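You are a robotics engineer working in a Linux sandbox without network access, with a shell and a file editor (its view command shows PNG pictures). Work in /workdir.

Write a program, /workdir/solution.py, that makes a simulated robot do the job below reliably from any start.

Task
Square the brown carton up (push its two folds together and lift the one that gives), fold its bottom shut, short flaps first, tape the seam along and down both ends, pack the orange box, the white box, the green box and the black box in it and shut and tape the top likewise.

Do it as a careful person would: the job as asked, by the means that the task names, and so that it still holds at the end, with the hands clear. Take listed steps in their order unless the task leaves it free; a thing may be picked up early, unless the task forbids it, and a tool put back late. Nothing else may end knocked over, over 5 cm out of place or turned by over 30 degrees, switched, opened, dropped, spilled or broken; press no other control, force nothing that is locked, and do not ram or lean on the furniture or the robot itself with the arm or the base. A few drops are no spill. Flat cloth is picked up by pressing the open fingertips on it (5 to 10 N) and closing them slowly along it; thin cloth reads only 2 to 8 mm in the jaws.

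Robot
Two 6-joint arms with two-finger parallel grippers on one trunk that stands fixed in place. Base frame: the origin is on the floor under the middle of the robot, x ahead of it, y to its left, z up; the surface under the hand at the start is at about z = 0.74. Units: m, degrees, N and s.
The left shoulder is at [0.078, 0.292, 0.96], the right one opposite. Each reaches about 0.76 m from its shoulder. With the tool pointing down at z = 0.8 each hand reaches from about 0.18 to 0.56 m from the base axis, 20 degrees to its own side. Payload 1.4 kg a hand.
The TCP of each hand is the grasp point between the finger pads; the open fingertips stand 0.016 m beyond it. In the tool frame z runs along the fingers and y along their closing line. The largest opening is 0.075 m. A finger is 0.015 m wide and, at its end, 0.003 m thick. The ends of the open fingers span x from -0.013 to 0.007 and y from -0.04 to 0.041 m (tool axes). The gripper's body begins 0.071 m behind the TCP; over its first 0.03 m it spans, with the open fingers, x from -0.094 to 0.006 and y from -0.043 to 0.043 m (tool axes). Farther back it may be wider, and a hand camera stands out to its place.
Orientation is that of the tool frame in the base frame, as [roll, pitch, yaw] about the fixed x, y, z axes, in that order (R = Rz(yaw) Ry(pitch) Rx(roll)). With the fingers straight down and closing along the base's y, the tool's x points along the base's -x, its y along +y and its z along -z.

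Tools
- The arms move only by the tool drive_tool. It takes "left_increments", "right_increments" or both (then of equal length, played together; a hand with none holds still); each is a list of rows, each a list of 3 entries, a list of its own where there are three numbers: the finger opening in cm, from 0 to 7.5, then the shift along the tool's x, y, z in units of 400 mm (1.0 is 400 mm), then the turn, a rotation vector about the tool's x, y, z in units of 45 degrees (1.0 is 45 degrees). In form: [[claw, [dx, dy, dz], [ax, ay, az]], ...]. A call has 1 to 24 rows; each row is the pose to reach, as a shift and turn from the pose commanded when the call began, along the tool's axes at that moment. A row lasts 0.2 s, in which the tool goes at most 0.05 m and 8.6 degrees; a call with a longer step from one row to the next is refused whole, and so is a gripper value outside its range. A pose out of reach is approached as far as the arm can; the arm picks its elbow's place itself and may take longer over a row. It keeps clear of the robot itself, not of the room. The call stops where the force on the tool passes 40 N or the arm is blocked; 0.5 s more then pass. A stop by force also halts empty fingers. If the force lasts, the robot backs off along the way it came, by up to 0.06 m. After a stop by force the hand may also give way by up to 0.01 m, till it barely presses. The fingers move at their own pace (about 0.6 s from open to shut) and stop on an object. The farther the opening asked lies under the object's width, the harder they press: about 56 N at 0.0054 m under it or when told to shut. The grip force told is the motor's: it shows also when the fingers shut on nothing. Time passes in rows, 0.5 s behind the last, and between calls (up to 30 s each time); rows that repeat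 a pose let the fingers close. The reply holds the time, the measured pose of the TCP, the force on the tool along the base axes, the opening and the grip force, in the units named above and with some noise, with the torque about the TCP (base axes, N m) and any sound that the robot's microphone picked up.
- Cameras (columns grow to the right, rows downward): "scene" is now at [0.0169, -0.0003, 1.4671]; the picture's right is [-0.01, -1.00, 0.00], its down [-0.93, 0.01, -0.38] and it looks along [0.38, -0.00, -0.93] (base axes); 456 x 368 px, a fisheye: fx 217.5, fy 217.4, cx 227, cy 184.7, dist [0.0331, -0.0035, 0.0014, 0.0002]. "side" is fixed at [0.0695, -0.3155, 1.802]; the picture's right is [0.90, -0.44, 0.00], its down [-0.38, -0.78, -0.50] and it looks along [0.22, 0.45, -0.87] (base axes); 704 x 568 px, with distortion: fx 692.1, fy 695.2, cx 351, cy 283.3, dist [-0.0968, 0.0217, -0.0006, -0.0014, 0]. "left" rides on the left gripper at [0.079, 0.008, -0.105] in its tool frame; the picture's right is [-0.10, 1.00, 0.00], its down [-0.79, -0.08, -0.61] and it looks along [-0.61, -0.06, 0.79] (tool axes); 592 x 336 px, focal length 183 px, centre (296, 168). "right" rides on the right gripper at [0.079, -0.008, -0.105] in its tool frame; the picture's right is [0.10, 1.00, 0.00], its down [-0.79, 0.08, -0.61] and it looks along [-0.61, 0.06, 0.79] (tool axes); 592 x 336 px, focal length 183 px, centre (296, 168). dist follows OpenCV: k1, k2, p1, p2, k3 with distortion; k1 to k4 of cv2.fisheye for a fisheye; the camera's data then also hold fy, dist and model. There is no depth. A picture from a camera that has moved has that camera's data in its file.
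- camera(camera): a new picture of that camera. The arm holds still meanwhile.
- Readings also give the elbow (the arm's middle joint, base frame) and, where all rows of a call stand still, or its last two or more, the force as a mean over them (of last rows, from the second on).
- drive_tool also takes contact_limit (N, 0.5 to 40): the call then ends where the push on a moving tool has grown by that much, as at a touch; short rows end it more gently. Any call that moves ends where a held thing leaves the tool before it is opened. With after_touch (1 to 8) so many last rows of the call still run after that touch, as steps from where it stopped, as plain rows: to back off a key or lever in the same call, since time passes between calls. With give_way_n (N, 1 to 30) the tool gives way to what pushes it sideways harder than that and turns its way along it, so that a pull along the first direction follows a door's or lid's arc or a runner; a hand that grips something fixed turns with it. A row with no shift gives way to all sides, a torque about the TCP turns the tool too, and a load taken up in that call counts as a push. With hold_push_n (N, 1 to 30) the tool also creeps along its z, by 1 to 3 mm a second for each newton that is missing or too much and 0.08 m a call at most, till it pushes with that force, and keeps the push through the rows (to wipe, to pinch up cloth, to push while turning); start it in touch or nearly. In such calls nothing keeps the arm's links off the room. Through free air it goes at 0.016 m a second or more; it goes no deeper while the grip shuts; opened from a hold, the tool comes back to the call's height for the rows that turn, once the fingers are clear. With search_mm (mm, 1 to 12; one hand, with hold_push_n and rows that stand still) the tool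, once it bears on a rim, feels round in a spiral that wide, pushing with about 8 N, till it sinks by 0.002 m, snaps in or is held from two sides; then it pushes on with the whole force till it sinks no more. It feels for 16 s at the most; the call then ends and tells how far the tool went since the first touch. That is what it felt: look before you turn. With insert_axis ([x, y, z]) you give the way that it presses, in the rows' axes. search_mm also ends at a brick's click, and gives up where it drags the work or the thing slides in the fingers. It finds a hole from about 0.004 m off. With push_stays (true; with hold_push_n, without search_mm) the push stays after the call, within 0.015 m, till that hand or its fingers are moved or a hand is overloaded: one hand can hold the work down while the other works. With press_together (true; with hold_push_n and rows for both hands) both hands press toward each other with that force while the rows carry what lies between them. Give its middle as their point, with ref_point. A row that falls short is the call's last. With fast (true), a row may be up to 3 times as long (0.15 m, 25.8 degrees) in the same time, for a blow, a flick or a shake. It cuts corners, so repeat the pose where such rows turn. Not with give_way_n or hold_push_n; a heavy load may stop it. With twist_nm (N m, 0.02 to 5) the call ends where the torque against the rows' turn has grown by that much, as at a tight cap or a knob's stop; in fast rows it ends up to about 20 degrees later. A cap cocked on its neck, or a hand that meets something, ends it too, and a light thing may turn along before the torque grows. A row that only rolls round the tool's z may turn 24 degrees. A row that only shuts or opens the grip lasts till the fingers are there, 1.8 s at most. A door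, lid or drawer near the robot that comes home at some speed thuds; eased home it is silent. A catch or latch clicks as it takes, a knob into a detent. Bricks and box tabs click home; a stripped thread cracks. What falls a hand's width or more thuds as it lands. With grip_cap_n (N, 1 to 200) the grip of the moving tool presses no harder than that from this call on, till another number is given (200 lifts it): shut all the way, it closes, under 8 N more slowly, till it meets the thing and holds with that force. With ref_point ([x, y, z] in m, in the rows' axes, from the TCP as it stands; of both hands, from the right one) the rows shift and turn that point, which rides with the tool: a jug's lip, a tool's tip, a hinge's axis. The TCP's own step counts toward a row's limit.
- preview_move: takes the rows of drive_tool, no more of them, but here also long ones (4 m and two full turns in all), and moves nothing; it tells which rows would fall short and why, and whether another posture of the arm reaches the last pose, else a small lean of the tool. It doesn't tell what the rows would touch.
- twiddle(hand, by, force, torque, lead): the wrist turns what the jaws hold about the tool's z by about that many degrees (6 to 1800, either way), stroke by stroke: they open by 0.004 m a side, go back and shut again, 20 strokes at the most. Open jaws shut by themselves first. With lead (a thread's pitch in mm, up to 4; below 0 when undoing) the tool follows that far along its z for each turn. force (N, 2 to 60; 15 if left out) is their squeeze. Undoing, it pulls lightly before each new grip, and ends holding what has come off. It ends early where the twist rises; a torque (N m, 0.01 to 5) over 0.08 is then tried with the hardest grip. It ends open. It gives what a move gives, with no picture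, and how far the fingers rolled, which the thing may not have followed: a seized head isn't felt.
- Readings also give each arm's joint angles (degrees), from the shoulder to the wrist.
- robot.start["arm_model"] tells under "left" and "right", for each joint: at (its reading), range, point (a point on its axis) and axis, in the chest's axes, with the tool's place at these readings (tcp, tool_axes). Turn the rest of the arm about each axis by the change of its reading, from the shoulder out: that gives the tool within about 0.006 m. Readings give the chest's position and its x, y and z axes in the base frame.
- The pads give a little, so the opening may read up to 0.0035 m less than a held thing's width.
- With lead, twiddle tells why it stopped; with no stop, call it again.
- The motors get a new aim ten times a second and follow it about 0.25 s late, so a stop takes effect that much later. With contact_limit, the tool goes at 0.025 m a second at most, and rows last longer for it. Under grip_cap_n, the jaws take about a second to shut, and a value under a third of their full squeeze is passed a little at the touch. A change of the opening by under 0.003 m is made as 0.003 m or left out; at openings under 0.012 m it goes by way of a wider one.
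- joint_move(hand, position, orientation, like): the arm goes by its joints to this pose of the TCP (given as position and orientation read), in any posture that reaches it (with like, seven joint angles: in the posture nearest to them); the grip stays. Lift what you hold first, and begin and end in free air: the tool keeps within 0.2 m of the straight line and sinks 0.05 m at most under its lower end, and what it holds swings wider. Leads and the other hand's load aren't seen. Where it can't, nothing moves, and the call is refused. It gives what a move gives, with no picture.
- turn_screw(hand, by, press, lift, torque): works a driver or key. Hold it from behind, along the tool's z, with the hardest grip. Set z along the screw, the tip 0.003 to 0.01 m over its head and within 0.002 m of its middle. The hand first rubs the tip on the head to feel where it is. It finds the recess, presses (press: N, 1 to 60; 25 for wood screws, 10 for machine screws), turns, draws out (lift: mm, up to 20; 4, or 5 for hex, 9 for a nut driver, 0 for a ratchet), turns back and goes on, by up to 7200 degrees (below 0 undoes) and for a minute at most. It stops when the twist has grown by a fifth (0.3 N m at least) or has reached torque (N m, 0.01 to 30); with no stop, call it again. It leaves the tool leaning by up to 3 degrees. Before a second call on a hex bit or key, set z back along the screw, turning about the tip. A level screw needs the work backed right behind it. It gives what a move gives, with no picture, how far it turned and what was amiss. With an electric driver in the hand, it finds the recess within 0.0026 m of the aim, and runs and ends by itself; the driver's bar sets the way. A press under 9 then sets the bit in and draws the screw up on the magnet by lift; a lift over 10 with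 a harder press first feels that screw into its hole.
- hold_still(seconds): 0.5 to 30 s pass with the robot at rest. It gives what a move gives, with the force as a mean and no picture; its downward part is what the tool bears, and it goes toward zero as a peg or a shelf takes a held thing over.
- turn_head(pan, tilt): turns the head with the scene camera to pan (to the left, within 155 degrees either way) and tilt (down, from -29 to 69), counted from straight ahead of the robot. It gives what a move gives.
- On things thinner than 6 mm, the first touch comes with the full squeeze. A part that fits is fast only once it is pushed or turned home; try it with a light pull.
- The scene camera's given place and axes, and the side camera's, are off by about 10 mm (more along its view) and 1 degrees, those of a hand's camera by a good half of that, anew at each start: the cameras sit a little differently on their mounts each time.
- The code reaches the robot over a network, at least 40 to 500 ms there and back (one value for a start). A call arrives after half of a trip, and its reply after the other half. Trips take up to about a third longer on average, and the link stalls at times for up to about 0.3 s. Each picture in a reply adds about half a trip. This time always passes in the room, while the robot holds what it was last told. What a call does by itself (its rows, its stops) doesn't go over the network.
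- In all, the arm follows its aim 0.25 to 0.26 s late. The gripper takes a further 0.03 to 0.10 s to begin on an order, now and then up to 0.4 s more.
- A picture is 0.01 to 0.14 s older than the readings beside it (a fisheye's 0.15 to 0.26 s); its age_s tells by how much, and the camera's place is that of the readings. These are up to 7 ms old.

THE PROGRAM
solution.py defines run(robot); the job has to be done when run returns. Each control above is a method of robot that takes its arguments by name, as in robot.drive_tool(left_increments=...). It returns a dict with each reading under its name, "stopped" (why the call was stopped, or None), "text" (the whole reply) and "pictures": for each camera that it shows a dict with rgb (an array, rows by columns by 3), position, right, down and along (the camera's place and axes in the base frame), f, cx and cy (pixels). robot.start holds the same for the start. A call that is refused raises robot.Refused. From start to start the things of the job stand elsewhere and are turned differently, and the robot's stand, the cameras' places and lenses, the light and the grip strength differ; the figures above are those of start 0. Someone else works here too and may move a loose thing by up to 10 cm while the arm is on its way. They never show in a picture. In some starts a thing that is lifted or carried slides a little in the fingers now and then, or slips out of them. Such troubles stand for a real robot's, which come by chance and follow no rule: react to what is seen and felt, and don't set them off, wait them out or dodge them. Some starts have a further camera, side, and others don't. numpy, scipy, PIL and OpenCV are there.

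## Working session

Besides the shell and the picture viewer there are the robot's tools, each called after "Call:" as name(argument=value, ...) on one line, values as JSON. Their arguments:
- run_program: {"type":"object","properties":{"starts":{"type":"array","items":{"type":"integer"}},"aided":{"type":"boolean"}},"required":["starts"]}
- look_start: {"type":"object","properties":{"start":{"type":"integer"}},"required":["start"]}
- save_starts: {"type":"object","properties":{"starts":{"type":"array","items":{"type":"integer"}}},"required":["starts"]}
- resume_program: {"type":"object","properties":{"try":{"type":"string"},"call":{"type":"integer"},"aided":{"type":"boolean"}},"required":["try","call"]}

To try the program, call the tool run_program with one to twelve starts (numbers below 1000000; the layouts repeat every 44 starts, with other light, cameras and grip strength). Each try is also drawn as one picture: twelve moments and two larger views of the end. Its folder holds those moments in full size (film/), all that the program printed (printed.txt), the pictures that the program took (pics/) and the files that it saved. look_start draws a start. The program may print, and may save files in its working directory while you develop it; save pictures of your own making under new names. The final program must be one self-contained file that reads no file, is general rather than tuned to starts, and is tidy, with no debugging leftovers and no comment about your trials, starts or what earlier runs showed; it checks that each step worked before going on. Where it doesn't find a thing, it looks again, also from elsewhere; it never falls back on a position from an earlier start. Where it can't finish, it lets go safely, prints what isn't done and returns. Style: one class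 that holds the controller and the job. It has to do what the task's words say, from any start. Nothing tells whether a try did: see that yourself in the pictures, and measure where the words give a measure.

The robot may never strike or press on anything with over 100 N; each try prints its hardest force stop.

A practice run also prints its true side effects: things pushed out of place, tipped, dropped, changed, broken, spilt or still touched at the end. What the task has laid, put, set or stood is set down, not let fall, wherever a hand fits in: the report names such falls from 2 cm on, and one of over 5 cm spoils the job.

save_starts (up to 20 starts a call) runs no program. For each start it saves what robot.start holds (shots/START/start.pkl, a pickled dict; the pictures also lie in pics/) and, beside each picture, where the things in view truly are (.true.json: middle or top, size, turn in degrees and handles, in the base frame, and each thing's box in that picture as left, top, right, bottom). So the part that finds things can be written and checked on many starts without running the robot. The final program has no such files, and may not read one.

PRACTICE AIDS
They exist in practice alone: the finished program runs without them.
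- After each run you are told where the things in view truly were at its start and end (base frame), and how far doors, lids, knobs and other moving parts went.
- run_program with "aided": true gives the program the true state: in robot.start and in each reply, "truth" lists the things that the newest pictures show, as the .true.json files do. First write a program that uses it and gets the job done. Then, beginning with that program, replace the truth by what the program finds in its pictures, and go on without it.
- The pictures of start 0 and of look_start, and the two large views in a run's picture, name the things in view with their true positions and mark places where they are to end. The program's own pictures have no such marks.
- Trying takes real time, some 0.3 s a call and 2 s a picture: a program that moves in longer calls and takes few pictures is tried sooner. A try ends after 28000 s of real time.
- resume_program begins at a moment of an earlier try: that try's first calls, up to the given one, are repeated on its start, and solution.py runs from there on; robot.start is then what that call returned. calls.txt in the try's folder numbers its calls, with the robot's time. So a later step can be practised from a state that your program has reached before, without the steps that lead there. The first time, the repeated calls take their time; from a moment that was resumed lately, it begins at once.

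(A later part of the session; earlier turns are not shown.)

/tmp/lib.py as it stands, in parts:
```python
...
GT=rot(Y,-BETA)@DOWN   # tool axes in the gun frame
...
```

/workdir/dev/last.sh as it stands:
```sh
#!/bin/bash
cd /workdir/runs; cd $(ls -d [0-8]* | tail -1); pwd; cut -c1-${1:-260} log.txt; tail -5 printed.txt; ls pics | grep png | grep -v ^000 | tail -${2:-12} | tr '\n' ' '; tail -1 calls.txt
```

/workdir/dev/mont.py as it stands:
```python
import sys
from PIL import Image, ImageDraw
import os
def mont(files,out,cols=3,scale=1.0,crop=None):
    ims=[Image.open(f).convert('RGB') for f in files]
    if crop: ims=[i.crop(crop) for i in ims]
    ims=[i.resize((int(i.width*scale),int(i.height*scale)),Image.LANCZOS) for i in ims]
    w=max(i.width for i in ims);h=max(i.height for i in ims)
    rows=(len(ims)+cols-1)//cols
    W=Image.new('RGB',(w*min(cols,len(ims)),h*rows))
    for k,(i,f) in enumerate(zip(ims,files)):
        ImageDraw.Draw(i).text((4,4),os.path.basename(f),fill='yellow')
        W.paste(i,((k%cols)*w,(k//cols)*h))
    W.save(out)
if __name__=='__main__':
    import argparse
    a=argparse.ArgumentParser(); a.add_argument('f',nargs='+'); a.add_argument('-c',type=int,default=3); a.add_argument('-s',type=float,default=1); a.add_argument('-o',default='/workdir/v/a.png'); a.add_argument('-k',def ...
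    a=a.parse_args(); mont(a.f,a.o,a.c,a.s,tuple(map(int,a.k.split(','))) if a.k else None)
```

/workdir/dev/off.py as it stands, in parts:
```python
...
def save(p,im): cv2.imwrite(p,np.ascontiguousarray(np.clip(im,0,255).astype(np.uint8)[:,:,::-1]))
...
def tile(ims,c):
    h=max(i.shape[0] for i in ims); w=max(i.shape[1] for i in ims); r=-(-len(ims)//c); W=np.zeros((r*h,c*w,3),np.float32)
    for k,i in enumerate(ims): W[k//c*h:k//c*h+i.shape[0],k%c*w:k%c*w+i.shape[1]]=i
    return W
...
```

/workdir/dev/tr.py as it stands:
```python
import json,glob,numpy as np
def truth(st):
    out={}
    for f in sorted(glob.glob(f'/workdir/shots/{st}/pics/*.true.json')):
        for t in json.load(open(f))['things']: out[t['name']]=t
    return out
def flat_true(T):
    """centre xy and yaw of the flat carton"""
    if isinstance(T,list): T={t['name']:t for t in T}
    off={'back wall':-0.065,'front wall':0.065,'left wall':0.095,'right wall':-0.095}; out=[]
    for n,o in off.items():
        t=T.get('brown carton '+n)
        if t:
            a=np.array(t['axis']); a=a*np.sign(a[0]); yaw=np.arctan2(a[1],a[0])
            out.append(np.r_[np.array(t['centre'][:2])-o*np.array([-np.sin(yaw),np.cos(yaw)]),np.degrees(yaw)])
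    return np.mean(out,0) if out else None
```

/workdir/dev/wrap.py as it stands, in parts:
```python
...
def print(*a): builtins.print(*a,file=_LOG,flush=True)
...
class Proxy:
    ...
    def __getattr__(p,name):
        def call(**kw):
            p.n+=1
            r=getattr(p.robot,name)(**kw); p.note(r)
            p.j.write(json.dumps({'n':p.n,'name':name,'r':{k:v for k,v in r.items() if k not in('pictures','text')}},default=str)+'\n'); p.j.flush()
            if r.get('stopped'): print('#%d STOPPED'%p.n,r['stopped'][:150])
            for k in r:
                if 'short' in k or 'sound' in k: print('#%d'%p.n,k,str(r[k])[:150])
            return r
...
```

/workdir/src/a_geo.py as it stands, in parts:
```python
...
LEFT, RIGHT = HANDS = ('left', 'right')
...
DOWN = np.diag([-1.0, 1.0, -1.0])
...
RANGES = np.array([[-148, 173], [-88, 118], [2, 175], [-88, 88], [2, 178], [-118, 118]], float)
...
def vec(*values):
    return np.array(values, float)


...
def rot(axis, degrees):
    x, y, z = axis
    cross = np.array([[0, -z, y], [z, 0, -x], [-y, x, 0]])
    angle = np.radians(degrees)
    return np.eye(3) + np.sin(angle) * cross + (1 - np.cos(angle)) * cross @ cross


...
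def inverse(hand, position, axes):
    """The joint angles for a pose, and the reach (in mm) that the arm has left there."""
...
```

Call:
resume_program(try="041_start26", call=184, aided=true)

```text
start 26: the program ran to its end; ended at 393 s after 8 calls; force stops 0; side effects: ct gun is still touched; picture: runs/042_start26/film.png
truly, at the start (base frame, m): orange box middle [0.62, -0.148, 0.757], turned 109.0 degrees; brown carton inside top [0.333, 0.078, 0.808], turned -89.0 degrees; white box middle [0.574, 0.067, 0.757], turned -93.0 degrees; green box middle [0.615, 0.157, 0.757], turned -96.0 degrees; black box middle [0.54, 0.18, 0.757], turned -93.0 degrees; brown carton back bottom flap middle [0.295, -0.052, 0.75], turned to 0.0 degrees (shut 90.0, open 0.0); brown carton back wall middle [0.374, -0.051, 0.75], turned to 178.0 degrees (shut 90.0, open 0.0); brown carton front bottom flap middle [0.294, 0.078, 0.742], turned to 0.0 degrees (shut 90.0, open 0.0); brown carton left bottom flap middle [0.298, 0.108, 0.748], turned to 0.0 degrees (shut 90.0, open 0.0); red tape gun middle [0.409, 0.329, 0.769], turned 10.0 degrees; brown carton back top flap middle [0.453, -0.051, 0.75], turned to 0.0 degrees (shut 90.0, open 0.0); brown carton left wall middle [0.373, 0.109, 0.748], turned to 2.0 degrees (shut 90.0, open 0.0); brown carton left top flap middle [0.447, 0.109, 0.748], turned to 0.0 degrees (shut 90.0, open 0.0); brown carton front top flap middle [0.452, 0.079, 0.742], turned to 0.0 degrees (shut 90.0, open 0.0); white guide roller middle [0.405, 0.485, 0.762], turned -90.0 degrees; roll hub middle [0.29, 0.505, 0.756], turned -90.0 degrees
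truly, at the end (base frame, m): brown carton middle [0.357, 0.059, 0.851], turned -3.0 degrees; orange box middle [0.62, -0.148, 0.757], turned 109.0 degrees; brown carton inside top [0.361, 0.126, 0.891], turned -3.0 degrees; white box middle [0.574, 0.067, 0.757], turned -93.0 degrees; green box middle [0.615, 0.157, 0.757], turned -96.0 degrees; black box middle [0.54, 0.18, 0.757], turned -93.0 degrees; brown carton right wall middle [0.461, 0.121, 0.851], turned to 87.1 degrees (shut 90.0, open 0.0); red tape gun middle [0.457, 0.206, 1.095], turned 8.0 degrees; brown carton right bottom flap middle [0.428, 0.124, 0.889], turned to 97.8 degrees (shut 90.0, open 0.0); brown carton right top flap middle [0.46, 0.12, 0.777], turned to 0.0 degrees (shut 90.0, open 0.0); brown carton front bottom flap middle [0.359, 0.092, 0.897], turned to 90.6 degrees (shut 90.0, open 0.0); brown carton back bottom flap middle [0.369, 0.159, 0.897], turned to 90.4 degrees (shut 90.0, open 0.0); brown carton back wall middle [0.371, 0.192, 0.851], turned to 92.9 degrees (shut 90.0, open 0.0); brown carton front top flap middle [0.357, 0.06, 0.773], turned to 0.6 degrees (shut 90.0, open 0.0); brown carton left bottom flap middle [0.3, 0.128, 0.889], turned to 97.6 degrees (shut 90.0, open 0.0); brown carton left wall middle [0.267, 0.131, 0.851], turned to 87.1 degrees (shut 90.0, open 0.0)
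truly, parts that move: brown carton back bottom flap turns from 90 (shut) to 0 (open) degrees: 0 at the start, 0 to 90.4 on the way, 90.4 at the end; brown carton back wall turns from 90 (shut) to 0 (open) degrees: 178 at the start, 92.9 to 178 on the way, 92.9 at the end; brown carton front bottom flap turns from 90 (shut) to 0 (open) degrees: 0 at the start, 0 to 90.6 on the way, 90.6 at the end; brown carton left bottom flap turns from 90 (shut) to 0 (open) degrees: 0 at the start, 0 to 97.9 on the way, 97.6 at the end; brown carton back top flap turns from 90 (shut) to 0 (open) degrees: 0 at the start, 0 to 0 on the way, 0 at the end; brown carton left wall turns from 90 (shut) to 0 (open) degrees: 2 at the start, 2 to 87.1 on the way, 87.1 at the end; brown carton left top flap turns from 90 (shut) to 0 (open) degrees: 0 at the start, 0 to 0.8 on the way, 0.8 at the end; brown carton front top flap turns from 90 (shut) to 0 (open) degrees: 0 at the start, -2.2 to 1.5 on the way, 0.6 at the end
```

```bash
cd /workdir; dev/last.sh; cd runs/042_start26/pics;  python3 /workdir/dev/mont.py $(ls *right.png | tail -2) -c 1 -s 2
```

```text
/workdir/runs/042_start26
!! 55.12339887371727 230
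!! -13.709165353878973 110
!! joint limit right -13.7 [  38.   33.   95.    9.   65. -132.]
236_scene.png 240_right.png 244_right.png 192 393.1 s camera
```

View /workdir/v/a.png

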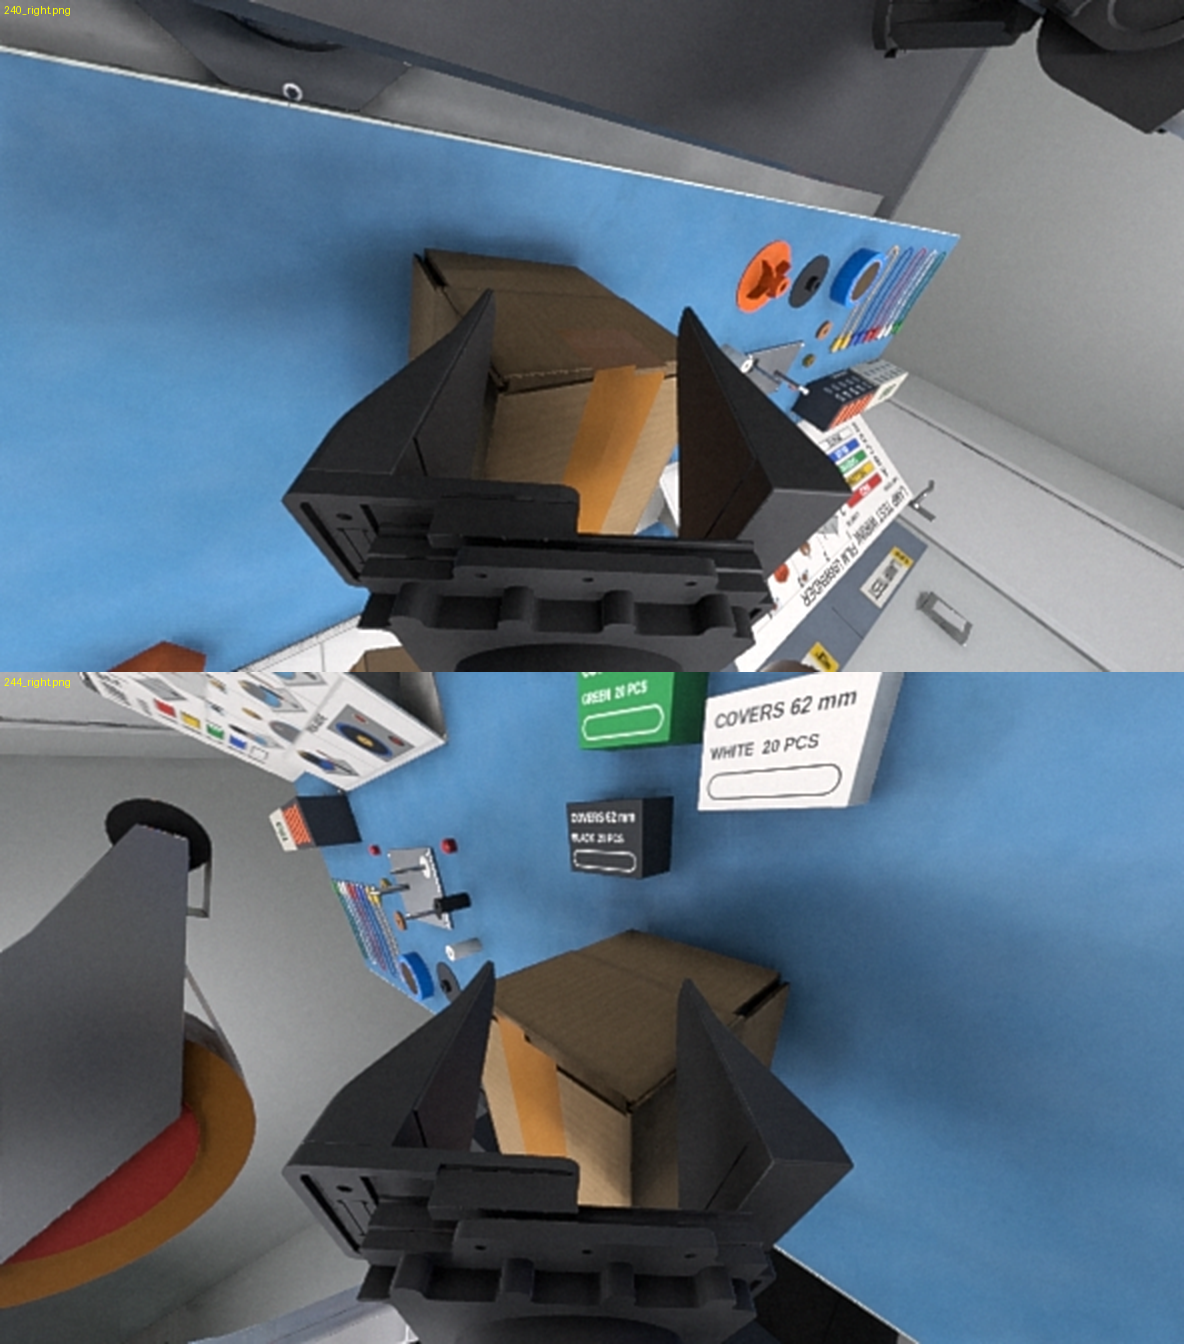

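```bash
cd /workdir/runs/042_start26/pics; python3 - <<'E'
from PIL import Image
import numpy as np
def e(f,box):
    a=Image.open(f).convert('RGB').crop(box).resize((720,560),Image.LANCZOS); a=np.array(a).astype(float)
    return np.clip(255*(a/255)**0.6*1.1,0,255).astype(np.uint8)
Image.fromarray(np.hstack([e('240_right.png',(200,110,380,250)),e('244_right.png',(225,115,405,255))])).save('/workdir/v/a.png')
E
cat /workdir/runs/041_start26/printed.txt | tail; ls /workdir/runs/041_start26; python3 - <<'E'
import json
for l in open('/workdir/runs/040_start26/calls.jsonl'):
    d=json.loads(l); r=d['r']
    print(d['n'],d['name'],[ (k,r[k]) for k in r if k not in ('truth',) and not k.startswith(('left','right','chest','head','clock'))])
E
```

```text
calls.jsonl
calls.txt
film
film.png
log.txt
pics
printed.txt
solution.py
states.pkl
views.pkl
156 drive_tool [('stopped', None), ('heard', 'rip')]
157 drive_tool [('stopped', None)]
158 drive_tool [('stopped', None)]
159 drive_tool [('stopped', None)]
160 drive_tool [('stopped', None)]
161 drive_tool [('stopped', None)]
162 drive_tool [('stopped', None)]
163 drive_tool [('stopped', None), ('heard', 'rip')]
164 drive_tool [('stopped', None)]
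165 camera [('stopped', None), ('taken', '')]
166 drive_tool [('stopped', None)]
167 camera [('stopped', None), ('taken', '')]
168 drive_tool [('stopped', None)]
169 camera [('stopped', None), ('taken', '')]
170 drive_tool [('stopped', None)]
171 camera [('stopped', None), ('taken', '')]
172 drive_tool [('stopped', None)]
173 camera [('stopped', None), ('taken', '')]
```

View /workdir/v/a.png

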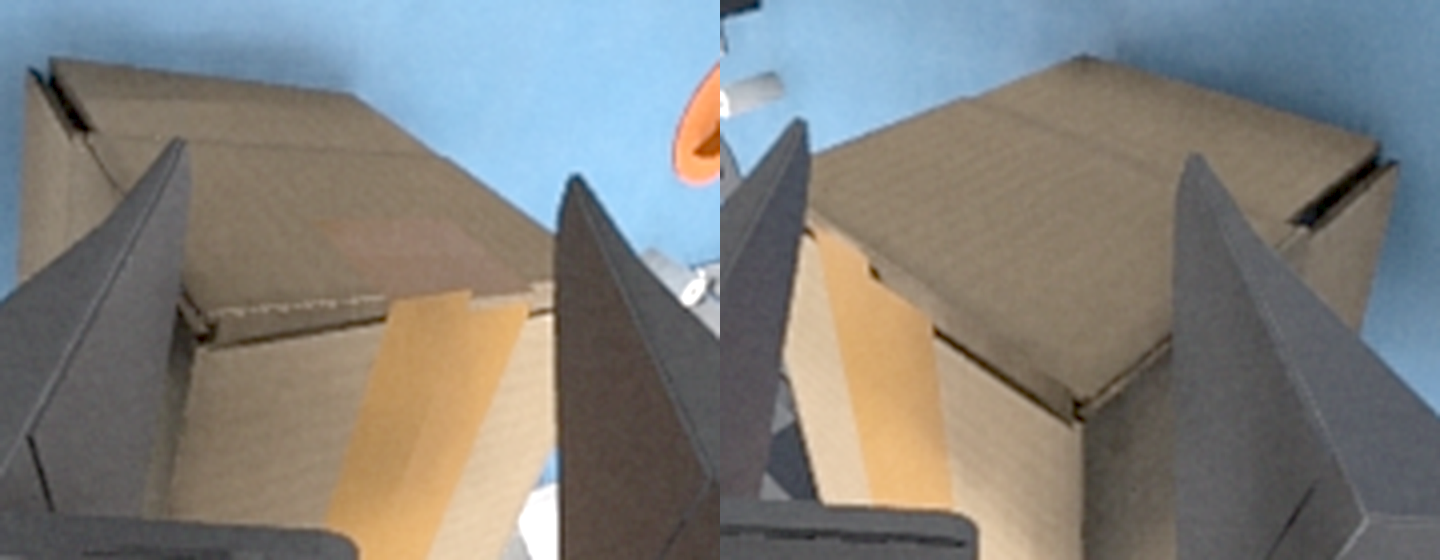

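```bash
cd /workdir; python3 - <<'E'
import json,glob
for f in sorted(glob.glob('/workdir/runs/*/calls.jsonl')):
    for l in open(f):
        d=json.loads(l); r=d.get('r',{})
        if r.get('heard'): print(f.split('/')[-2],d.get('n'),d.get('name'),r['heard'])
E
grep -n "" runs/040_start26/calls.txt | sed -n '140,175p' | cut -c1-150; sed -i "s/if 'short' in k or 'sound' in k:/if 'short' in k or k=='heard':/" dev/wrap.py; cat runs/038_start26/log.txt runs/039_start26/log.txt| cut -c1-120
```

```text
038_start26 138 drive_tool rip
038_start26 140 drive_tool rip
038_start26 146 drive_tool rip
039_start26 153 drive_tool rip, rip
040_start26 156 drive_tool rip
040_start26 163 drive_tool rip
041_start26 178 drive_tool snap
140:140 316.9 s drive_tool
141:141 317.2 s camera
142:142 319.5 s drive_tool
143:143 319.8 s camera
144:144 322.0 s drive_tool
145:145 322.2 s camera
146:146 324.4 s drive_tool
147:147 324.7 s camera
148:148 325.1 s camera
149:149 328.4 s drive_tool
150:150 328.8 s camera
151:151 331.7 s drive_tool
152:152 332.0 s camera
153:153 334.7 s drive_tool
154:154 335.0 s camera
155:155 335.4 s camera
156:156 337.3 s drive_tool
157:157 340.1 s drive_tool
158:158 341.3 s drive_tool
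159:159 342.5 s drive_tool
160:160 343.8 s drive_tool
161:161 344.9 s drive_tool
162:162 347.3 s drive_tool
163:163 349.5 s drive_tool
164:164 352.6 s drive_tool
165:165 352.8 s camera
166:166 354.9 s drive_tool
167:167 355.2 s camera
168:168 357.1 s drive_tool
169:169 357.4 s camera
170:170 359.0 s drive_tool
171:171 359.2 s camera
172:172 360.8 s drive_tool
173:173 361.1 s camera
[0.2464 0.111  0.8752]
#135 ('wall', 2) l[0.201 0.106 1.048] F[-2.1  0.4 -4.7] r[0.409 0.119 0.899] F[-0.8 -0.4 16.1] backB=91 frontB=91 leftB=
      roller [0.2522 0.12   0.8698] lean -5.7 side -1.3 gun off [-1. -3. -2.] -6.0 91 []
#137 ('wall', 4) l[0.202 0.107 1.048] F[-4.1 -0.3 -5.3] r[0.409 0.119 0.899] F[-0.4 -0.5 16.1] backB=91 frontB=91 leftB=
      roller [0.2535 0.121  0.8691] lean -5.7 side -1.2 gun off [-1. -3. -1.] -5.0 90 []
#139 ('up', 0.88) l[0.202 0.106 1.063] F[-4.3  0.6 -5.8] r[0.409 0.119 0.899] F[-1.1  0.1 16.6] backB=91 frontB=91 leftB
      roller [0.2534 0.1227 0.8847] lean -5.6 side -0.5 gun off [-0. -3. -2.] 3.0 90 []
#141 ('up', 0.897) l[0.204 0.106 1.082] F[-4.4 -0.1 -2.2] r[0.409 0.119 0.899] F[-1.6 -1.4 16.3] backB=91 frontB=91 left
      roller [0.2579 0.1217 0.9044] lean -6.4 side -0.9 gun off [ 0. -3. -0.] -3.0 90 []
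== MARK edge call 141 t=317
#143 over l[0.217 0.108 1.087] F[ 0.6 -0.3  1.8] r[0.409 0.119 0.899] F[-1.6 -1.  16.8] backB=91 frontB=91 leftB=98 righ
      roller [0.2697 0.131  0.9095] lean -6.2 side 1.5 gun off [ 2. -3.  0.] 15.0 88 []
#145 ('top', 0.025) l[0.236 0.107 1.089] F[-1.4  1.   7. ] r[0.409 0.119 0.899] F[-0.9 -0.6 15.7] backB=91 frontB=91 lef
      roller [0.2761 0.1276 0.9079] lean -2.2 side 0.5 gun off [ 1. -4.  2.] 9.0 90 []
#147 ('top', 0.05) l[0.258 0.106 1.091] F[-3.6 -1.3  7.2] r[0.409 0.119 0.899] F[-1.3 -0.9 16.1] backB=91 frontB=91 left
      roller [0.2916 0.124  0.9085] lean -0.0 side -0.2 gun off [-0. -4.  1.] -39.0 90 []
== MARK started call 148 t=324
#150 released l[0.258 0.106 1.091] F[-1.7 -1.   7. ] r[0.413 0.002 0.964] F[ 2.9  1.4 -0.1] backB=91 frontB=91 leftB=98 
      roller [0.2918 0.1241 0.9086] lean -0.1 side -0.2 gun off [-0. -4.  1.] -37.0 90 []
#155 top l[0.319 0.108 1.086] F[-3.1 -0.9  3.2] r[0.253 0.046 0.945] F[ 1.   0.8 -0.3] backB=91 frontB=91 leftB=98 right
      roller [0.3764 0.1313 0.9098] lean -7.4 side 1.6 gun off [ 1. -4.  1.] 13.0 88 []
== MARK mid call 155 t=335
```

```bash
cd /workdir
cat > /tmp/s1.py <<'E'
exec(open('/workdir/dev/off.py').read())
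ROLLER=vec(0.1415,-0.0505,0.003)
def margin(hand,pose):
    q,reach=inverse(hand,*pose); return min(reach,*(q-RANGES[:,0]),*(RANGES[:,1]-q)),q
def path(xc,yc,psi,beta,gu,top,lf=45,ln=0):
    GRASP=vec(gu,-0.017,-0.002); GT=rot(Y,-beta)@DOWN; out=[]
    for s,z,lam in ((-0.13,-0.03,ln),(-0.11,-0.03,ln),(-0.11,0.03,ln),(0,0.012,15),(0.09,0.012,lf),(0.11,-0.035,lf),(0.11,-0.035,lf-20),(0.14,0.03,20)):
        G=rot(Z,psi)@rot(Y,lam)@np.c_[-Z,-X,Y]; r=vec(xc,yc,top+z)+rot(Z,psi)@X*s
        p=r+G@(GRASP-ROLLER); out.append(margin(LEFT,(p,G@GT)))
    return out
for top in (0.8995,0.835):
  for xc in (0.33,0.39):
    for beta in (0,15,27,40):
        print('top',top,'xc',xc,'beta',beta)
        for yc in (-0.05,0.05,0.125,0.2):
            print('  yc %.3f'%yc,' '.join('%d:%4.0f'%(psi,min(m for m,q in path(xc,yc,psi,beta,-0.05,top))) for psi in range(0,-121,-15)))
E
python3 /tmp/s1.py | awk 'NR<=40'
```

```text
top 0.8995 xc 0.33 beta 0
  yc -0.050 0: -62 -15: -62 -30: -62 -45:-176 -60:-205 -75:-223 -90:-230 -105:-227 -120:-212
  yc 0.050 0: -62 -15: -62 -30: -94 -45:-124 -60:-144 -75:-155 -90:-155 -105:-145 -120:-126
  yc 0.125 0: -62 -15: -91 -30: -90 -45: -93 -60:-106 -75:-110 -90:-104 -105: -91 -120: -90
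  yc 0.200 0: -82 -15: -91 -30: -91 -45: -90 -60: -90 -75: -90 -90: -90 -105: -91 -120: -91
top 0.8995 xc 0.33 beta 15
  yc -0.050 0: -61 -15: -68 -30:-157 -45:-206 -60:-236 -75:-254 -90:-260 -105:-254 -120:-236
  yc 0.050 0: -44 -15: -74 -30:-123 -45:-156 -60:-176 -75:-186 -90:-184 -105:-171 -120:-148
  yc 0.125 0: -49 -15: -69 -30:-103 -45:-126 -60:-138 -75:-140 -90:-132 -105:-113 -120: -87
  yc 0.200 0: -64 -15: -70 -30: -90 -45:-103 -60:-107 -75:-100 -90: -84 -105: -82 -120: -83
top 0.8995 xc 0.33 beta 27
  yc -0.050 0: -47 -15:-124 -30:-186 -45:-230 -60:-259 -75:-275 -90:-279 -105:-270 -120:-249
  yc 0.050 0: -45 -15:-105 -30:-149 -45:-180 -60:-199 -75:-206 -90:-202 -105:-187 -120:-160
  yc 0.125 0: -51 -15: -95 -30:-127 -45:-149 -60:-159 -75:-159 -90:-148 -105:-127 -120: -99
  yc 0.200 0: -60 -15: -92 -30:-114 -45:-125 -60:-127 -75:-118 -90: -99 -105: -75 -120: -77
top 0.8995 xc 0.33 beta 40
  yc -0.050 0: -96 -15:-164 -30:-217 -45:-256 -60:-282 -75:-295 -90:-295 -105:-282 -120:-257
  yc 0.050 0: -84 -15:-136 -30:-176 -45:-204 -60:-220 -75:-224 -90:-216 -105:-197 -120:-168
  yc 0.125 0: -83 -15:-123 -30:-152 -45:-171 -60:-178 -75:-175 -90:-161 -105:-137 -120:-105
  yc 0.200 0: -88 -15:-117 -30:-136 -45:-145 -60:-143 -75:-132 -90:-111 -105: -82 -120: -72
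top 0.8995 xc 0.39 beta 0
  yc -0.050 0: -62 -15: -62 -30:-190 -45:-226 -60:-251 -75:-266 -90:-269 -105:-261 -120:-242
  yc 0.050 0: -62 -15:-113 -30:-150 -45:-178 -60:-195 -75:-202 -90:-199 -105:-184 -120:-160
  yc 0.125 0: -62 -15: -99 -30:-129 -45:-150 -60:-160 -75:-161 -90:-151 -105:-131 -120:-106
  yc 0.200 0: -91 -15: -95 -30:-117 -45:-130 -60:-133 -75:-126 -90:-110 -105: -90 -120: -94
top 0.8995 xc 0.39 beta 15
  yc -0.050 0: -56 -15:-135 -30:-213 -45:-256 -60:-283 -75:-296 -90:-298 -105:-287 -120:-264
  yc 0.050 0: -54 -15:-134 -30:-180 -45:-209 -60:-227 -75:-232 -90:-226 -105:-209 -120:-180
  yc 0.125 0: -78 -15:-128 -30:-161 -45:-182 -60:-191 -75:-190 -90:-177 -105:-154 -120:-125
  yc 0.200 0: -92 -15:-127 -30:-149 -45:-161 -60:-163 -75:-153 -90:-133 -105:-106 -120:-112
top 0.8995 xc 0.39 beta 27
  yc -0.050 0:-100 -15:-182 -30:-240 -45:-280 -60:-305 -75:-317 -90:-316 -105:-302 -120:-275
  yc 0.050 0:-104 -15:-163 -30:-204 -45:-232 -60:-248 -75:-251 -90:-242 -105:-222 -120:-190
  yc 0.125 0:-109 -15:-153 -30:-185 -45:-204 -60:-211 -75:-207 -90:-192 -105:-166 -120:-135
  yc 0.200 0:-118 -15:-151 -30:-172 -45:-182 -60:-181 -75:-169 -90:-147 -105:-118 -120:-119
top 0.8995 xc 0.39 beta 40
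  yc -0.050 0:-154 -15:-219 -30:-269 -45:-305 -60:-326 -75:-335 -90:-330 -105:-311 -120:-281
  yc 0.050 0:-142 -15:-193 -30:-230 -45:-255 -60:-267 -75:-267 -90:-255 -105:-230 -120:-196
  yc 0.125 0:-140 -15:-181 -30:-209 -45:-225 -60:-229 -75:-222 -90:-203 -105:-173 -120:-139
  yc 0.200 0:-146 -15:-176 -30:-194 -45:-201 -60:-197 -75:-181 -90:-156 -105:-123 -120:-120
```

```bash
cd /workdir; sed -i 's/range(0,-121,-15)/range(0,136,15)/; s/(-0.05,0.05,0.125,0.2)/(-0.1,0,0.06,0.125,0.2)/; s/(0,15,27,40)/(15,27,40)/' /tmp/s1.py; python3 /tmp/s1.py
```

```text
top 0.8995 xc 0.33 beta 15
  yc -0.100 0: -58 15: -62 30: -57 45: -51 60: -43 75: -33 90: -23 105:-114 120:-186 135:-226
  yc 0.000 0: -50 15: -61 30: -60 45: -52 60: -46 75: -39 90: -27 105: -13 120: -89 135:-135
  yc 0.060 0: -41 15: -58 30: -62 45: -58 60: -51 75: -44 90: -34 105:  -6 120: -35 135: -81
  yc 0.125 0: -49 15: -51 30: -62 45: -61 60: -58 75: -51 90: -43 105: -26 120:  -9 135: -51
  yc 0.200 0: -64 15: -37 30: -56 45: -58 60: -59 75: -61 90: -53 105: -44 120: -28 135: -36
top 0.8995 xc 0.33 beta 27
  yc -0.100 0: -50 15: -62 30: -61 45: -52 60: -42 75: -30 90: -57 105:-125 120:-182 135:-222
  yc 0.000 0: -43 15: -59 30: -61 45: -62 60: -51 75: -39 90: -22 105: -33 120: -91 135:-134
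  yc 0.060 0: -45 15: -55 30: -58 45: -61 60: -60 75: -48 90: -32 105:  -0 120: -37 135: -83
  yc 0.125 0: -51 15: -45 30: -61 45: -59 60: -60 75: -60 90: -47 105: -24 120: -10 135: -39
  yc 0.200 0: -60 15: -54 30: -53 45: -56 60: -59 75: -53 90: -62 105: -53 120: -57 135: -36
top 0.8995 xc 0.33 beta 40
  yc -0.100 0:-106 15: -61 30: -61 45: -59 60: -45 75: -29 90: -85 105:-140 120:-186 135:-221
  yc 0.000 0: -89 15: -59 30: -55 45: -58 60: -59 75: -42 90: -21 105: -53 120: -99 135:-137
  yc 0.060 0: -84 15: -53 30: -56 45: -61 60: -60 75: -55 90: -35 105: -17 120: -49 135: -88
  yc 0.125 0: -83 15: -46 30: -61 45: -50 60: -55 75: -58 90: -61 105: -46 120: -20 135: -38
  yc 0.200 0: -88 15: -54 30: -52 45: -54 60: -50 75: -53 90: -51 105: -61 120: -56 135: -45
top 0.8995 xc 0.39 beta 15
  yc -0.100 0: -56 15: -62 30: -60 45: -54 60: -47 75: -38 90: -26 105:-105 120:-194 135:-248
  yc 0.000 0: -44 15: -58 30: -62 45: -56 60: -49 75: -41 90: -33 105: -14 120: -94 135:-157
  yc 0.060 0: -58 15: -53 30: -62 45: -58 60: -51 75: -44 90: -37 105: -24 120: -34 135:-104
  yc 0.125 0: -78 15: -44 30: -61 45: -59 60: -56 75: -49 90: -43 105: -33 120:  -4 135: -46
  yc 0.200 0: -92 15: -46 30: -50 45: -62 60: -59 75: -56 90: -49 105: -42 120: -29 135:  -0
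top 0.8995 xc 0.39 beta 27
  yc -0.100 0:-100 15: -60 30: -60 45: -54 60: -44 75: -34 90: -58 105:-129 120:-193 135:-241
  yc 0.000 0:-102 15: -53 30: -62 45: -60 60: -53 75: -42 90: -29 105: -37 120:-102 135:-155
  yc 0.060 0:-104 15: -47 30: -62 45: -59 60: -60 75: -49 90: -36 105: -17 120: -49 135:-104
  yc 0.125 0:-109 15: -48 30: -56 45: -57 60: -60 75: -58 90: -46 105: -30 120:  -2 135: -51
  yc 0.200 0:-118 15: -72 30: -42 45: -62 60: -59 75: -60 90: -58 105: -45 120: -25 135:  -9
top 0.8995 xc 0.39 beta 40
  yc -0.100 0:-163 15: -73 30: -61 45: -62 60: -48 75: -34 90: -91 105:-149 120:-200 135:-241
  yc 0.000 0:-147 15: -73 30: -61 45: -58 60: -60 75: -46 90: -28 105: -63 120:-115 135:-159
  yc 0.060 0:-142 15: -79 30: -62 45: -59 60: -61 75: -55 90: -38 105: -16 120: -66 135:-111
  yc 0.125 0:-140 15: -88 30: -54 45: -56 60: -59 75: -62 90: -51 105: -32 120: -17 135: -62
  yc 0.200 0:-146 15:-105 30: -52 45: -62 60: -50 75: -55 90: -62 105: -52 120: -34 135: -22
top 0.835 xc 0.33 beta 15
  yc -0.100 0: -58 15: -62 30: -57 45: -51 60: -43 75: -33 90: -18 105: -98 120:-174 135:-216
  yc 0.000 0: -50 15: -61 30: -60 45: -52 60: -46 75: -39 90: -27 105:  -4 120: -73 135:-123
  yc 0.060 0: -41 15: -58 30: -62 45: -58 60: -51 75: -44 90: -34 105: -14 120: -29 135: -67
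  yc 0.125 0: -37 15: -51 30: -62 45: -61 60: -58 75: -51 90: -43 105: -54 120:   5 135: -44
  yc 0.200 0: -57 15: -23 30: -56 45: -58 60: -59 75: -61 90: -53 105: -44 120: -65 135: -19
top 0.835 xc 0.33 beta 27
  yc -0.100 0: -50 15: -62 30: -61 45: -52 60: -42 75: -30 90: -31 105:-103 120:-163 135:-206
  yc 0.000 0: -43 15: -59 30: -61 45: -62 60: -51 75: -39 90: -22 105:  -7 120: -66 135:-113
  yc 0.060 0: -32 15: -55 30: -58 45: -61 60: -60 75: -48 90: -32 105:  -8 120: -22 135: -58
  yc 0.125 0: -45 15: -45 30: -61 45: -59 60: -60 75: -60 90: -47 105: -24 120:   4 135: -33
  yc 0.200 0: -54 15: -41 30: -53 45: -56 60: -59 75: -53 90: -62 105: -53 120: -57 135: -17
top 0.835 xc 0.33 beta 40
  yc -0.100 0: -89 15: -61 30: -61 45: -59 60: -45 75: -29 90: -55 105:-112 120:-160 135:-197
  yc 0.000 0: -73 15: -59 30: -55 45: -58 60: -59 75: -42 90: -21 105: -21 120: -70 135:-109
  yc 0.060 0: -68 15: -53 30: -56 45: -61 60: -60 75: -55 90: -35 105: -10 120: -21 135: -58
  yc 0.125 0: -68 15: -41 30: -61 45: -50 60: -55 75: -58 90: -61 105: -46 120:   1 135: -28
  yc 0.200 0: -74 15: -48 30: -52 45: -54 60: -50 75: -53 90: -51 105: -61 120: -56 135: -29
top 0.835 xc 0.39 beta 15
  yc -0.100 0: -56 15: -62 30: -60 45: -54 60: -47 75: -38 90: -26 105: -90 120:-182 135:-238
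  yc 0.000 0: -44 15: -58 30: -62 45: -56 60: -49 75: -41 90: -33 105: -14 120: -78 135:-145
  yc 0.060 0: -46 15: -53 30: -62 45: -58 60: -51 75: -44 90: -37 105: -24 120: -13 135: -89
  yc 0.125 0: -69 15: -44 30: -61 45: -59 60: -56 75: -49 90: -43 105: -33 120: -13 135: -29
  yc 0.200 0: -84 15: -39 30: -50 45: -62 60: -59 75: -56 90: -49 105: -42 120: -29 135:  -5
top 0.835 xc 0.39 beta 27
  yc -0.100 0: -86 15: -60 30: -60 45: -54 60: -44 75: -34 90: -33 105:-107 120:-175 135:-226
  yc 0.000 0: -88 15: -53 30: -62 45: -60 60: -53 75: -42 90: -29 105:  -9 120: -78 135:-135
  yc 0.060 0: -92 15: -47 30: -62 45: -59 60: -60 75: -49 90: -36 105: -17 120: -21 135: -80
  yc 0.125 0: -97 15: -34 30: -56 45: -57 60: -60 75: -58 90: -46 105: -30 120:  -6 135: -23
  yc 0.200 0:-107 15: -60 30: -42 45: -62 60: -59 75: -60 90: -58 105: -45 120: -25 135:  -1
top 0.835 xc 0.39 beta 40
  yc -0.100 0:-148 15: -56 30: -61 45: -62 60: -48 75: -34 90: -62 105:-121 120:-175 135:-218
  yc 0.000 0:-132 15: -56 30: -61 45: -58 60: -60 75: -46 90: -28 105: -32 120: -86 135:-132
  yc 0.060 0:-128 15: -62 30: -62 45: -59 60: -61 75: -55 90: -38 105: -16 120: -35 135: -82
  yc 0.125 0:-127 15: -72 30: -54 45: -56 60: -59 75: -62 90: -51 105: -32 120:  -4 135: -30
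  yc 0.200 0:-133 15: -90 30: -38 45: -62 60: -50 75: -55 90: -62 105: -52 120: -34 135: -13
```

```bash
cd /workdir; cat > /tmp/g.py <<'E'
exec(open('/workdir/dev/off.py').read())
import glob
from PIL import Image
ims=[]
for f,box in (('runs/042_start26/pics/244_right.png',(0,40,200,336)),):
    ims.append(np.array(Image.open(f).convert('RGB').crop(box).resize((500,740),Image.LANCZOS)))
print(sorted(glob.glob('runs/039_start26/pics/*right.png')))
for f in sorted(glob.glob('runs/039_start26/pics/*right.png'))[-2:]:
    ims.append(np.array(Image.open(f).convert('RGB').rotate(180).resize((1184,672),Image.LANCZOS)))
save('v/a.png',tile(ims[1:],1))
E
python3 /tmp/g.py
```

```text
['runs/039_start26/pics/197_right.png', 'runs/039_start26/pics/200_right.png']
```

View /workdir/v/a.png

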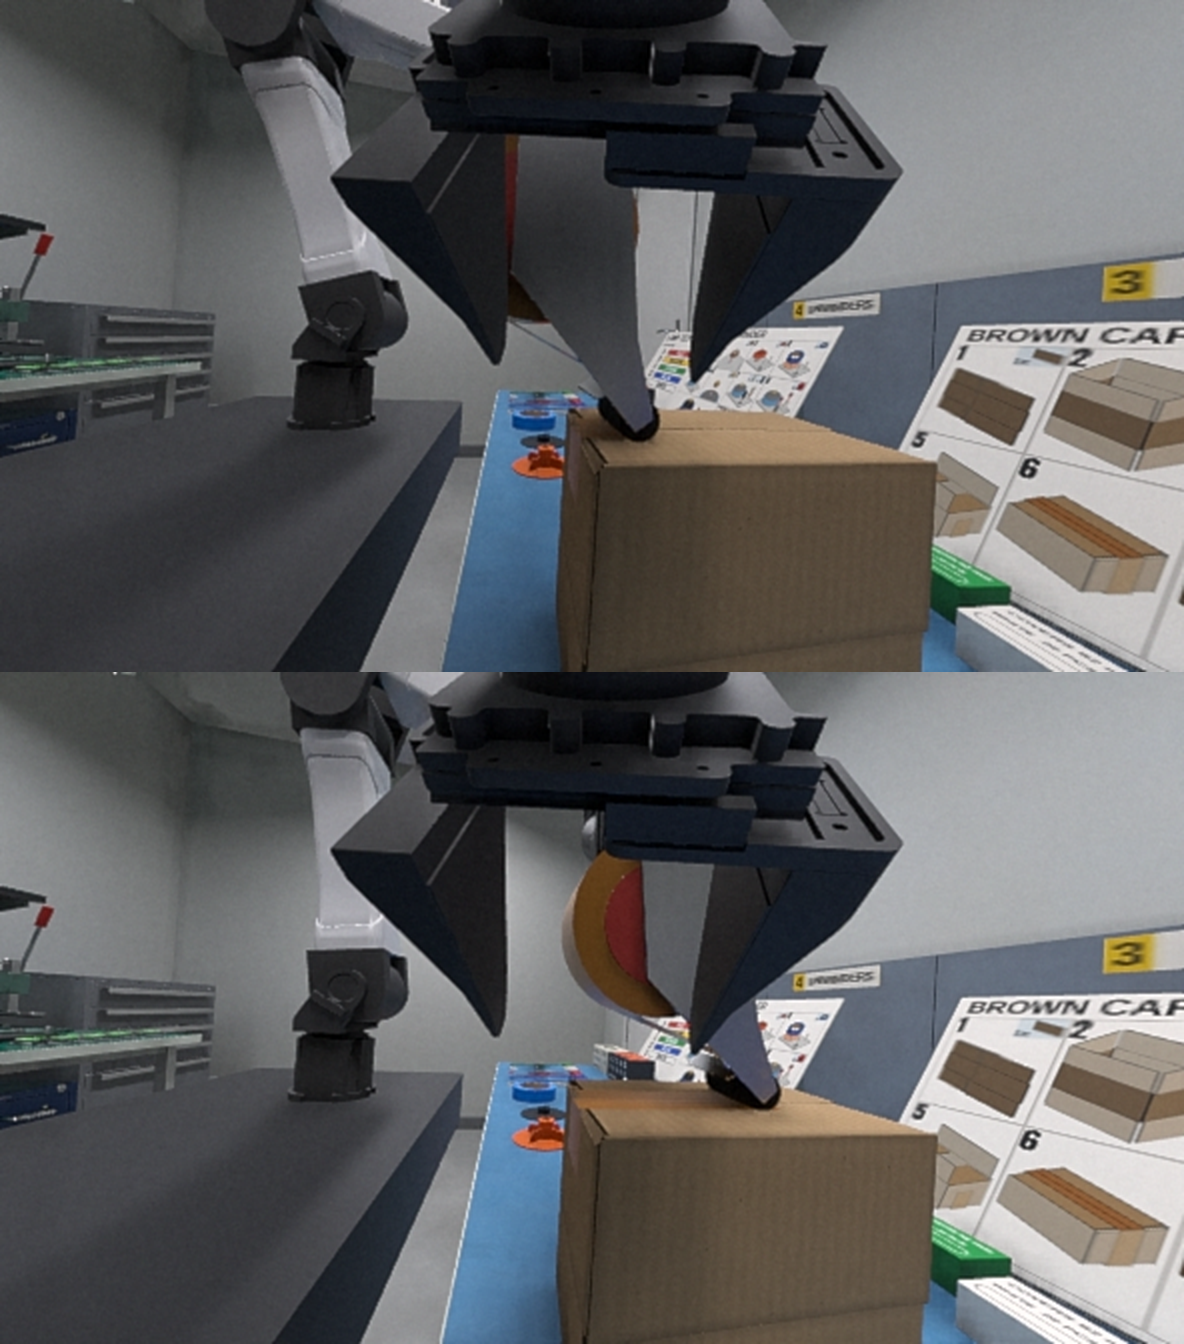

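```bash
cd /workdir; cat > /tmp/s2.py <<'E'
exec(open('/workdir/dev/off.py').read())
ROLLER=vec(0.1415,-0.0505,0.003)
def margin(hand,pose):
    q,reach=inverse(hand,*pose); return min(reach/2,*(q-RANGES[:,0]),*(RANGES[:,1]-q)),q
def path(xc,yc,psi,beta,gu,top,lf=45,ln=0):
    GRASP=vec(gu,-0.017,-0.002); GT=rot(Y,-beta)@DOWN@rot(Z,180); out=[]
    for s,z,lam in ((-0.15,-0.03,ln),(-0.11,-0.03,ln),(-0.08,0.03,ln),(0,0.0,15),(0.10,-0.01,lf),(0.11,-0.045,lf),(0.08,-0.035,lf-20),(0.14,0.03,20)):
        G=rot(Z,psi)@rot(Y,lam)@np.c_[-Z,-X,Y]; r=vec(xc,yc,top+z)+rot(Z,psi)@X*s
        p=r+G@(GRASP-ROLLER); out.append(margin(LEFT,(p,G@GT)))
    return out
for beta in (0,15,27,40):
    print('beta',beta)
    for yc in (-0.1,-0.05,0,0.06,0.125):
        print('  yc %.3f'%yc,' '.join('%d:%4.0f'%(psi,min(m for top in (0.8995,0.835) for xc in (0.3,0.41) for m,q in path(xc,yc,psi,beta,-0.045,top))) for psi in range(0,106,15)))
E
python3 /tmp/s2.py; cat dev/lay.py; python3 - <<'E'
import sys; sys.path.insert(0,'/workdir/dev')
from tr import truth
for st in range(44):
    t=truth(st); t=t if isinstance(t,dict) else {x['name']:x for x in t}
    g=t['red tape gun']
    print(st,'gun',g['centre'][:2],g['yaw'],'boxes',*[('%.2f,%.2f'%tuple(t[c+' box']['centre'][:2])) if c+' box' in t else '-' for c in ('orange','white','green','black')])
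E
```

```text
beta 0
  yc -0.100 0: -20 15:  13 30:  22 45:  12 60:   4 75:  -2 90: -11 105: -96
  yc -0.050 0: -12 15:  18 30:  20 45:  10 60:   2 75:  -4 90: -11 105: -98
  yc 0.000 0:  -6 15:   9 30:  17 45:  10 60:   1 75:  -6 90: -16 105: -99
  yc 0.060 0:  -2 15:   0 30:   6 45:  10 60:   2 75:  -5 90: -15 105: -54
  yc 0.125 0: -10 15:  -3 30:  -2 45:   4 60:   4 75:  -4 90: -15 105: -60
beta 15
  yc -0.100 0: -55 15: -15 30:  21 45:  39 60:  23 75:  -4 90: -35 105: -77
  yc -0.050 0: -54 15: -11 30:  27 45:  34 60:  21 75:   4 90: -13 105: -52
  yc 0.000 0: -59 15: -11 30:  23 45:  30 60:  20 75:   4 90:  -6 105: -27
  yc 0.060 0: -70 15: -17 30:  17 45:  24 60:  18 75:   7 90:  -5 105: -31
  yc 0.125 0: -80 15: -37 30:  11 45:  15 60:  19 75:  11 90:   1 105:  -5
beta 27
  yc -0.100 0: -94 15: -48 30:  -5 45:  24 60:   5 75: -24 90: -54 105: -85
  yc -0.050 0: -93 15: -47 30:  -3 45:  29 60:  25 75:  -3 90: -32 105: -63
  yc 0.000 0: -93 15: -50 30:  -5 45:  29 60:  31 75:  14 90: -11 105: -41
  yc 0.060 0: -93 15: -56 30: -12 45:  22 60:  28 75:  19 90:   5 105: -15
  yc 0.125 0: -94 15: -65 30: -27 45:  16 60:  21 75:  23 90:  15 105:   7
beta 40
  yc -0.100 0:-124 15: -83 30: -39 45:  -5 60: -19 75: -46 90: -71 105: -96
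  yc -0.050 0:-118 15: -81 30: -38 45:  -0 60:  -0 75: -25 90: -50 105: -75
  yc 0.000 0:-114 15: -80 30: -40 45:   2 60:  16 75:  -5 90: -30 105: -54
  yc 0.060 0:-109 15: -81 30: -46 45:  -5 60:  28 75:  18 90:  -6 105: -31
  yc 0.125 0:-107 15: -84 30: -54 45: -18 60:  22 75:  27 90:  17 105:  -6
import sys; sys.path.insert(0,'/workdir/dev')
from kin import *; from cam import *
import glob
def truth(st):
    T={}
    for f in sorted(glob.glob(f'/workdir/shots/{st}/pics/*.true.json')):
        t=json.load(open(f)); t=t if isinstance(t,list) else t.get('things',t)
        for x in t: T[x['name']]=x
    return T
if __name__=='__main__':
    ims=[]
    for st in range(int(sys.argv[1]),int(sys.argv[2])):
        c=load(glob.glob(f'/workdir/shots/{st}/pics/*side.png')[0])
        ru,rv=(-0.6,0.56),(-0.84,-0.1)
        im=rectify(c,[0,0,0.745],[0,-1,0],[-1,0,0],ru,rv,0.003)
        P=lambda x,y:(int((-y-ru[0])/0.003),int((-x-rv[0])/0.003))
        cv2.rectangle(im,P(0.22,0.2),P(0.48,-0.2),(255,255,0),1)
        for y in (0.3,-0.3): cv2.circle(im,P(0.06,y),int(0.48/0.003),(255,0,255),1)
        cv2.putText(im,str(st),(3,14),0,0.5,(255,0,0),2)
        ims.append(im)
    while len(ims)%4: ims.append(ims[0]*0)
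    save('/workdir/v/a.png',np.vstack([np.hstack(ims[i:i+4]) for i in range(0,len(ims),4)]))Traceback (most recent call last):
  File "<stdin>", line 5, in <module>
KeyError: 'red tape gun'
```

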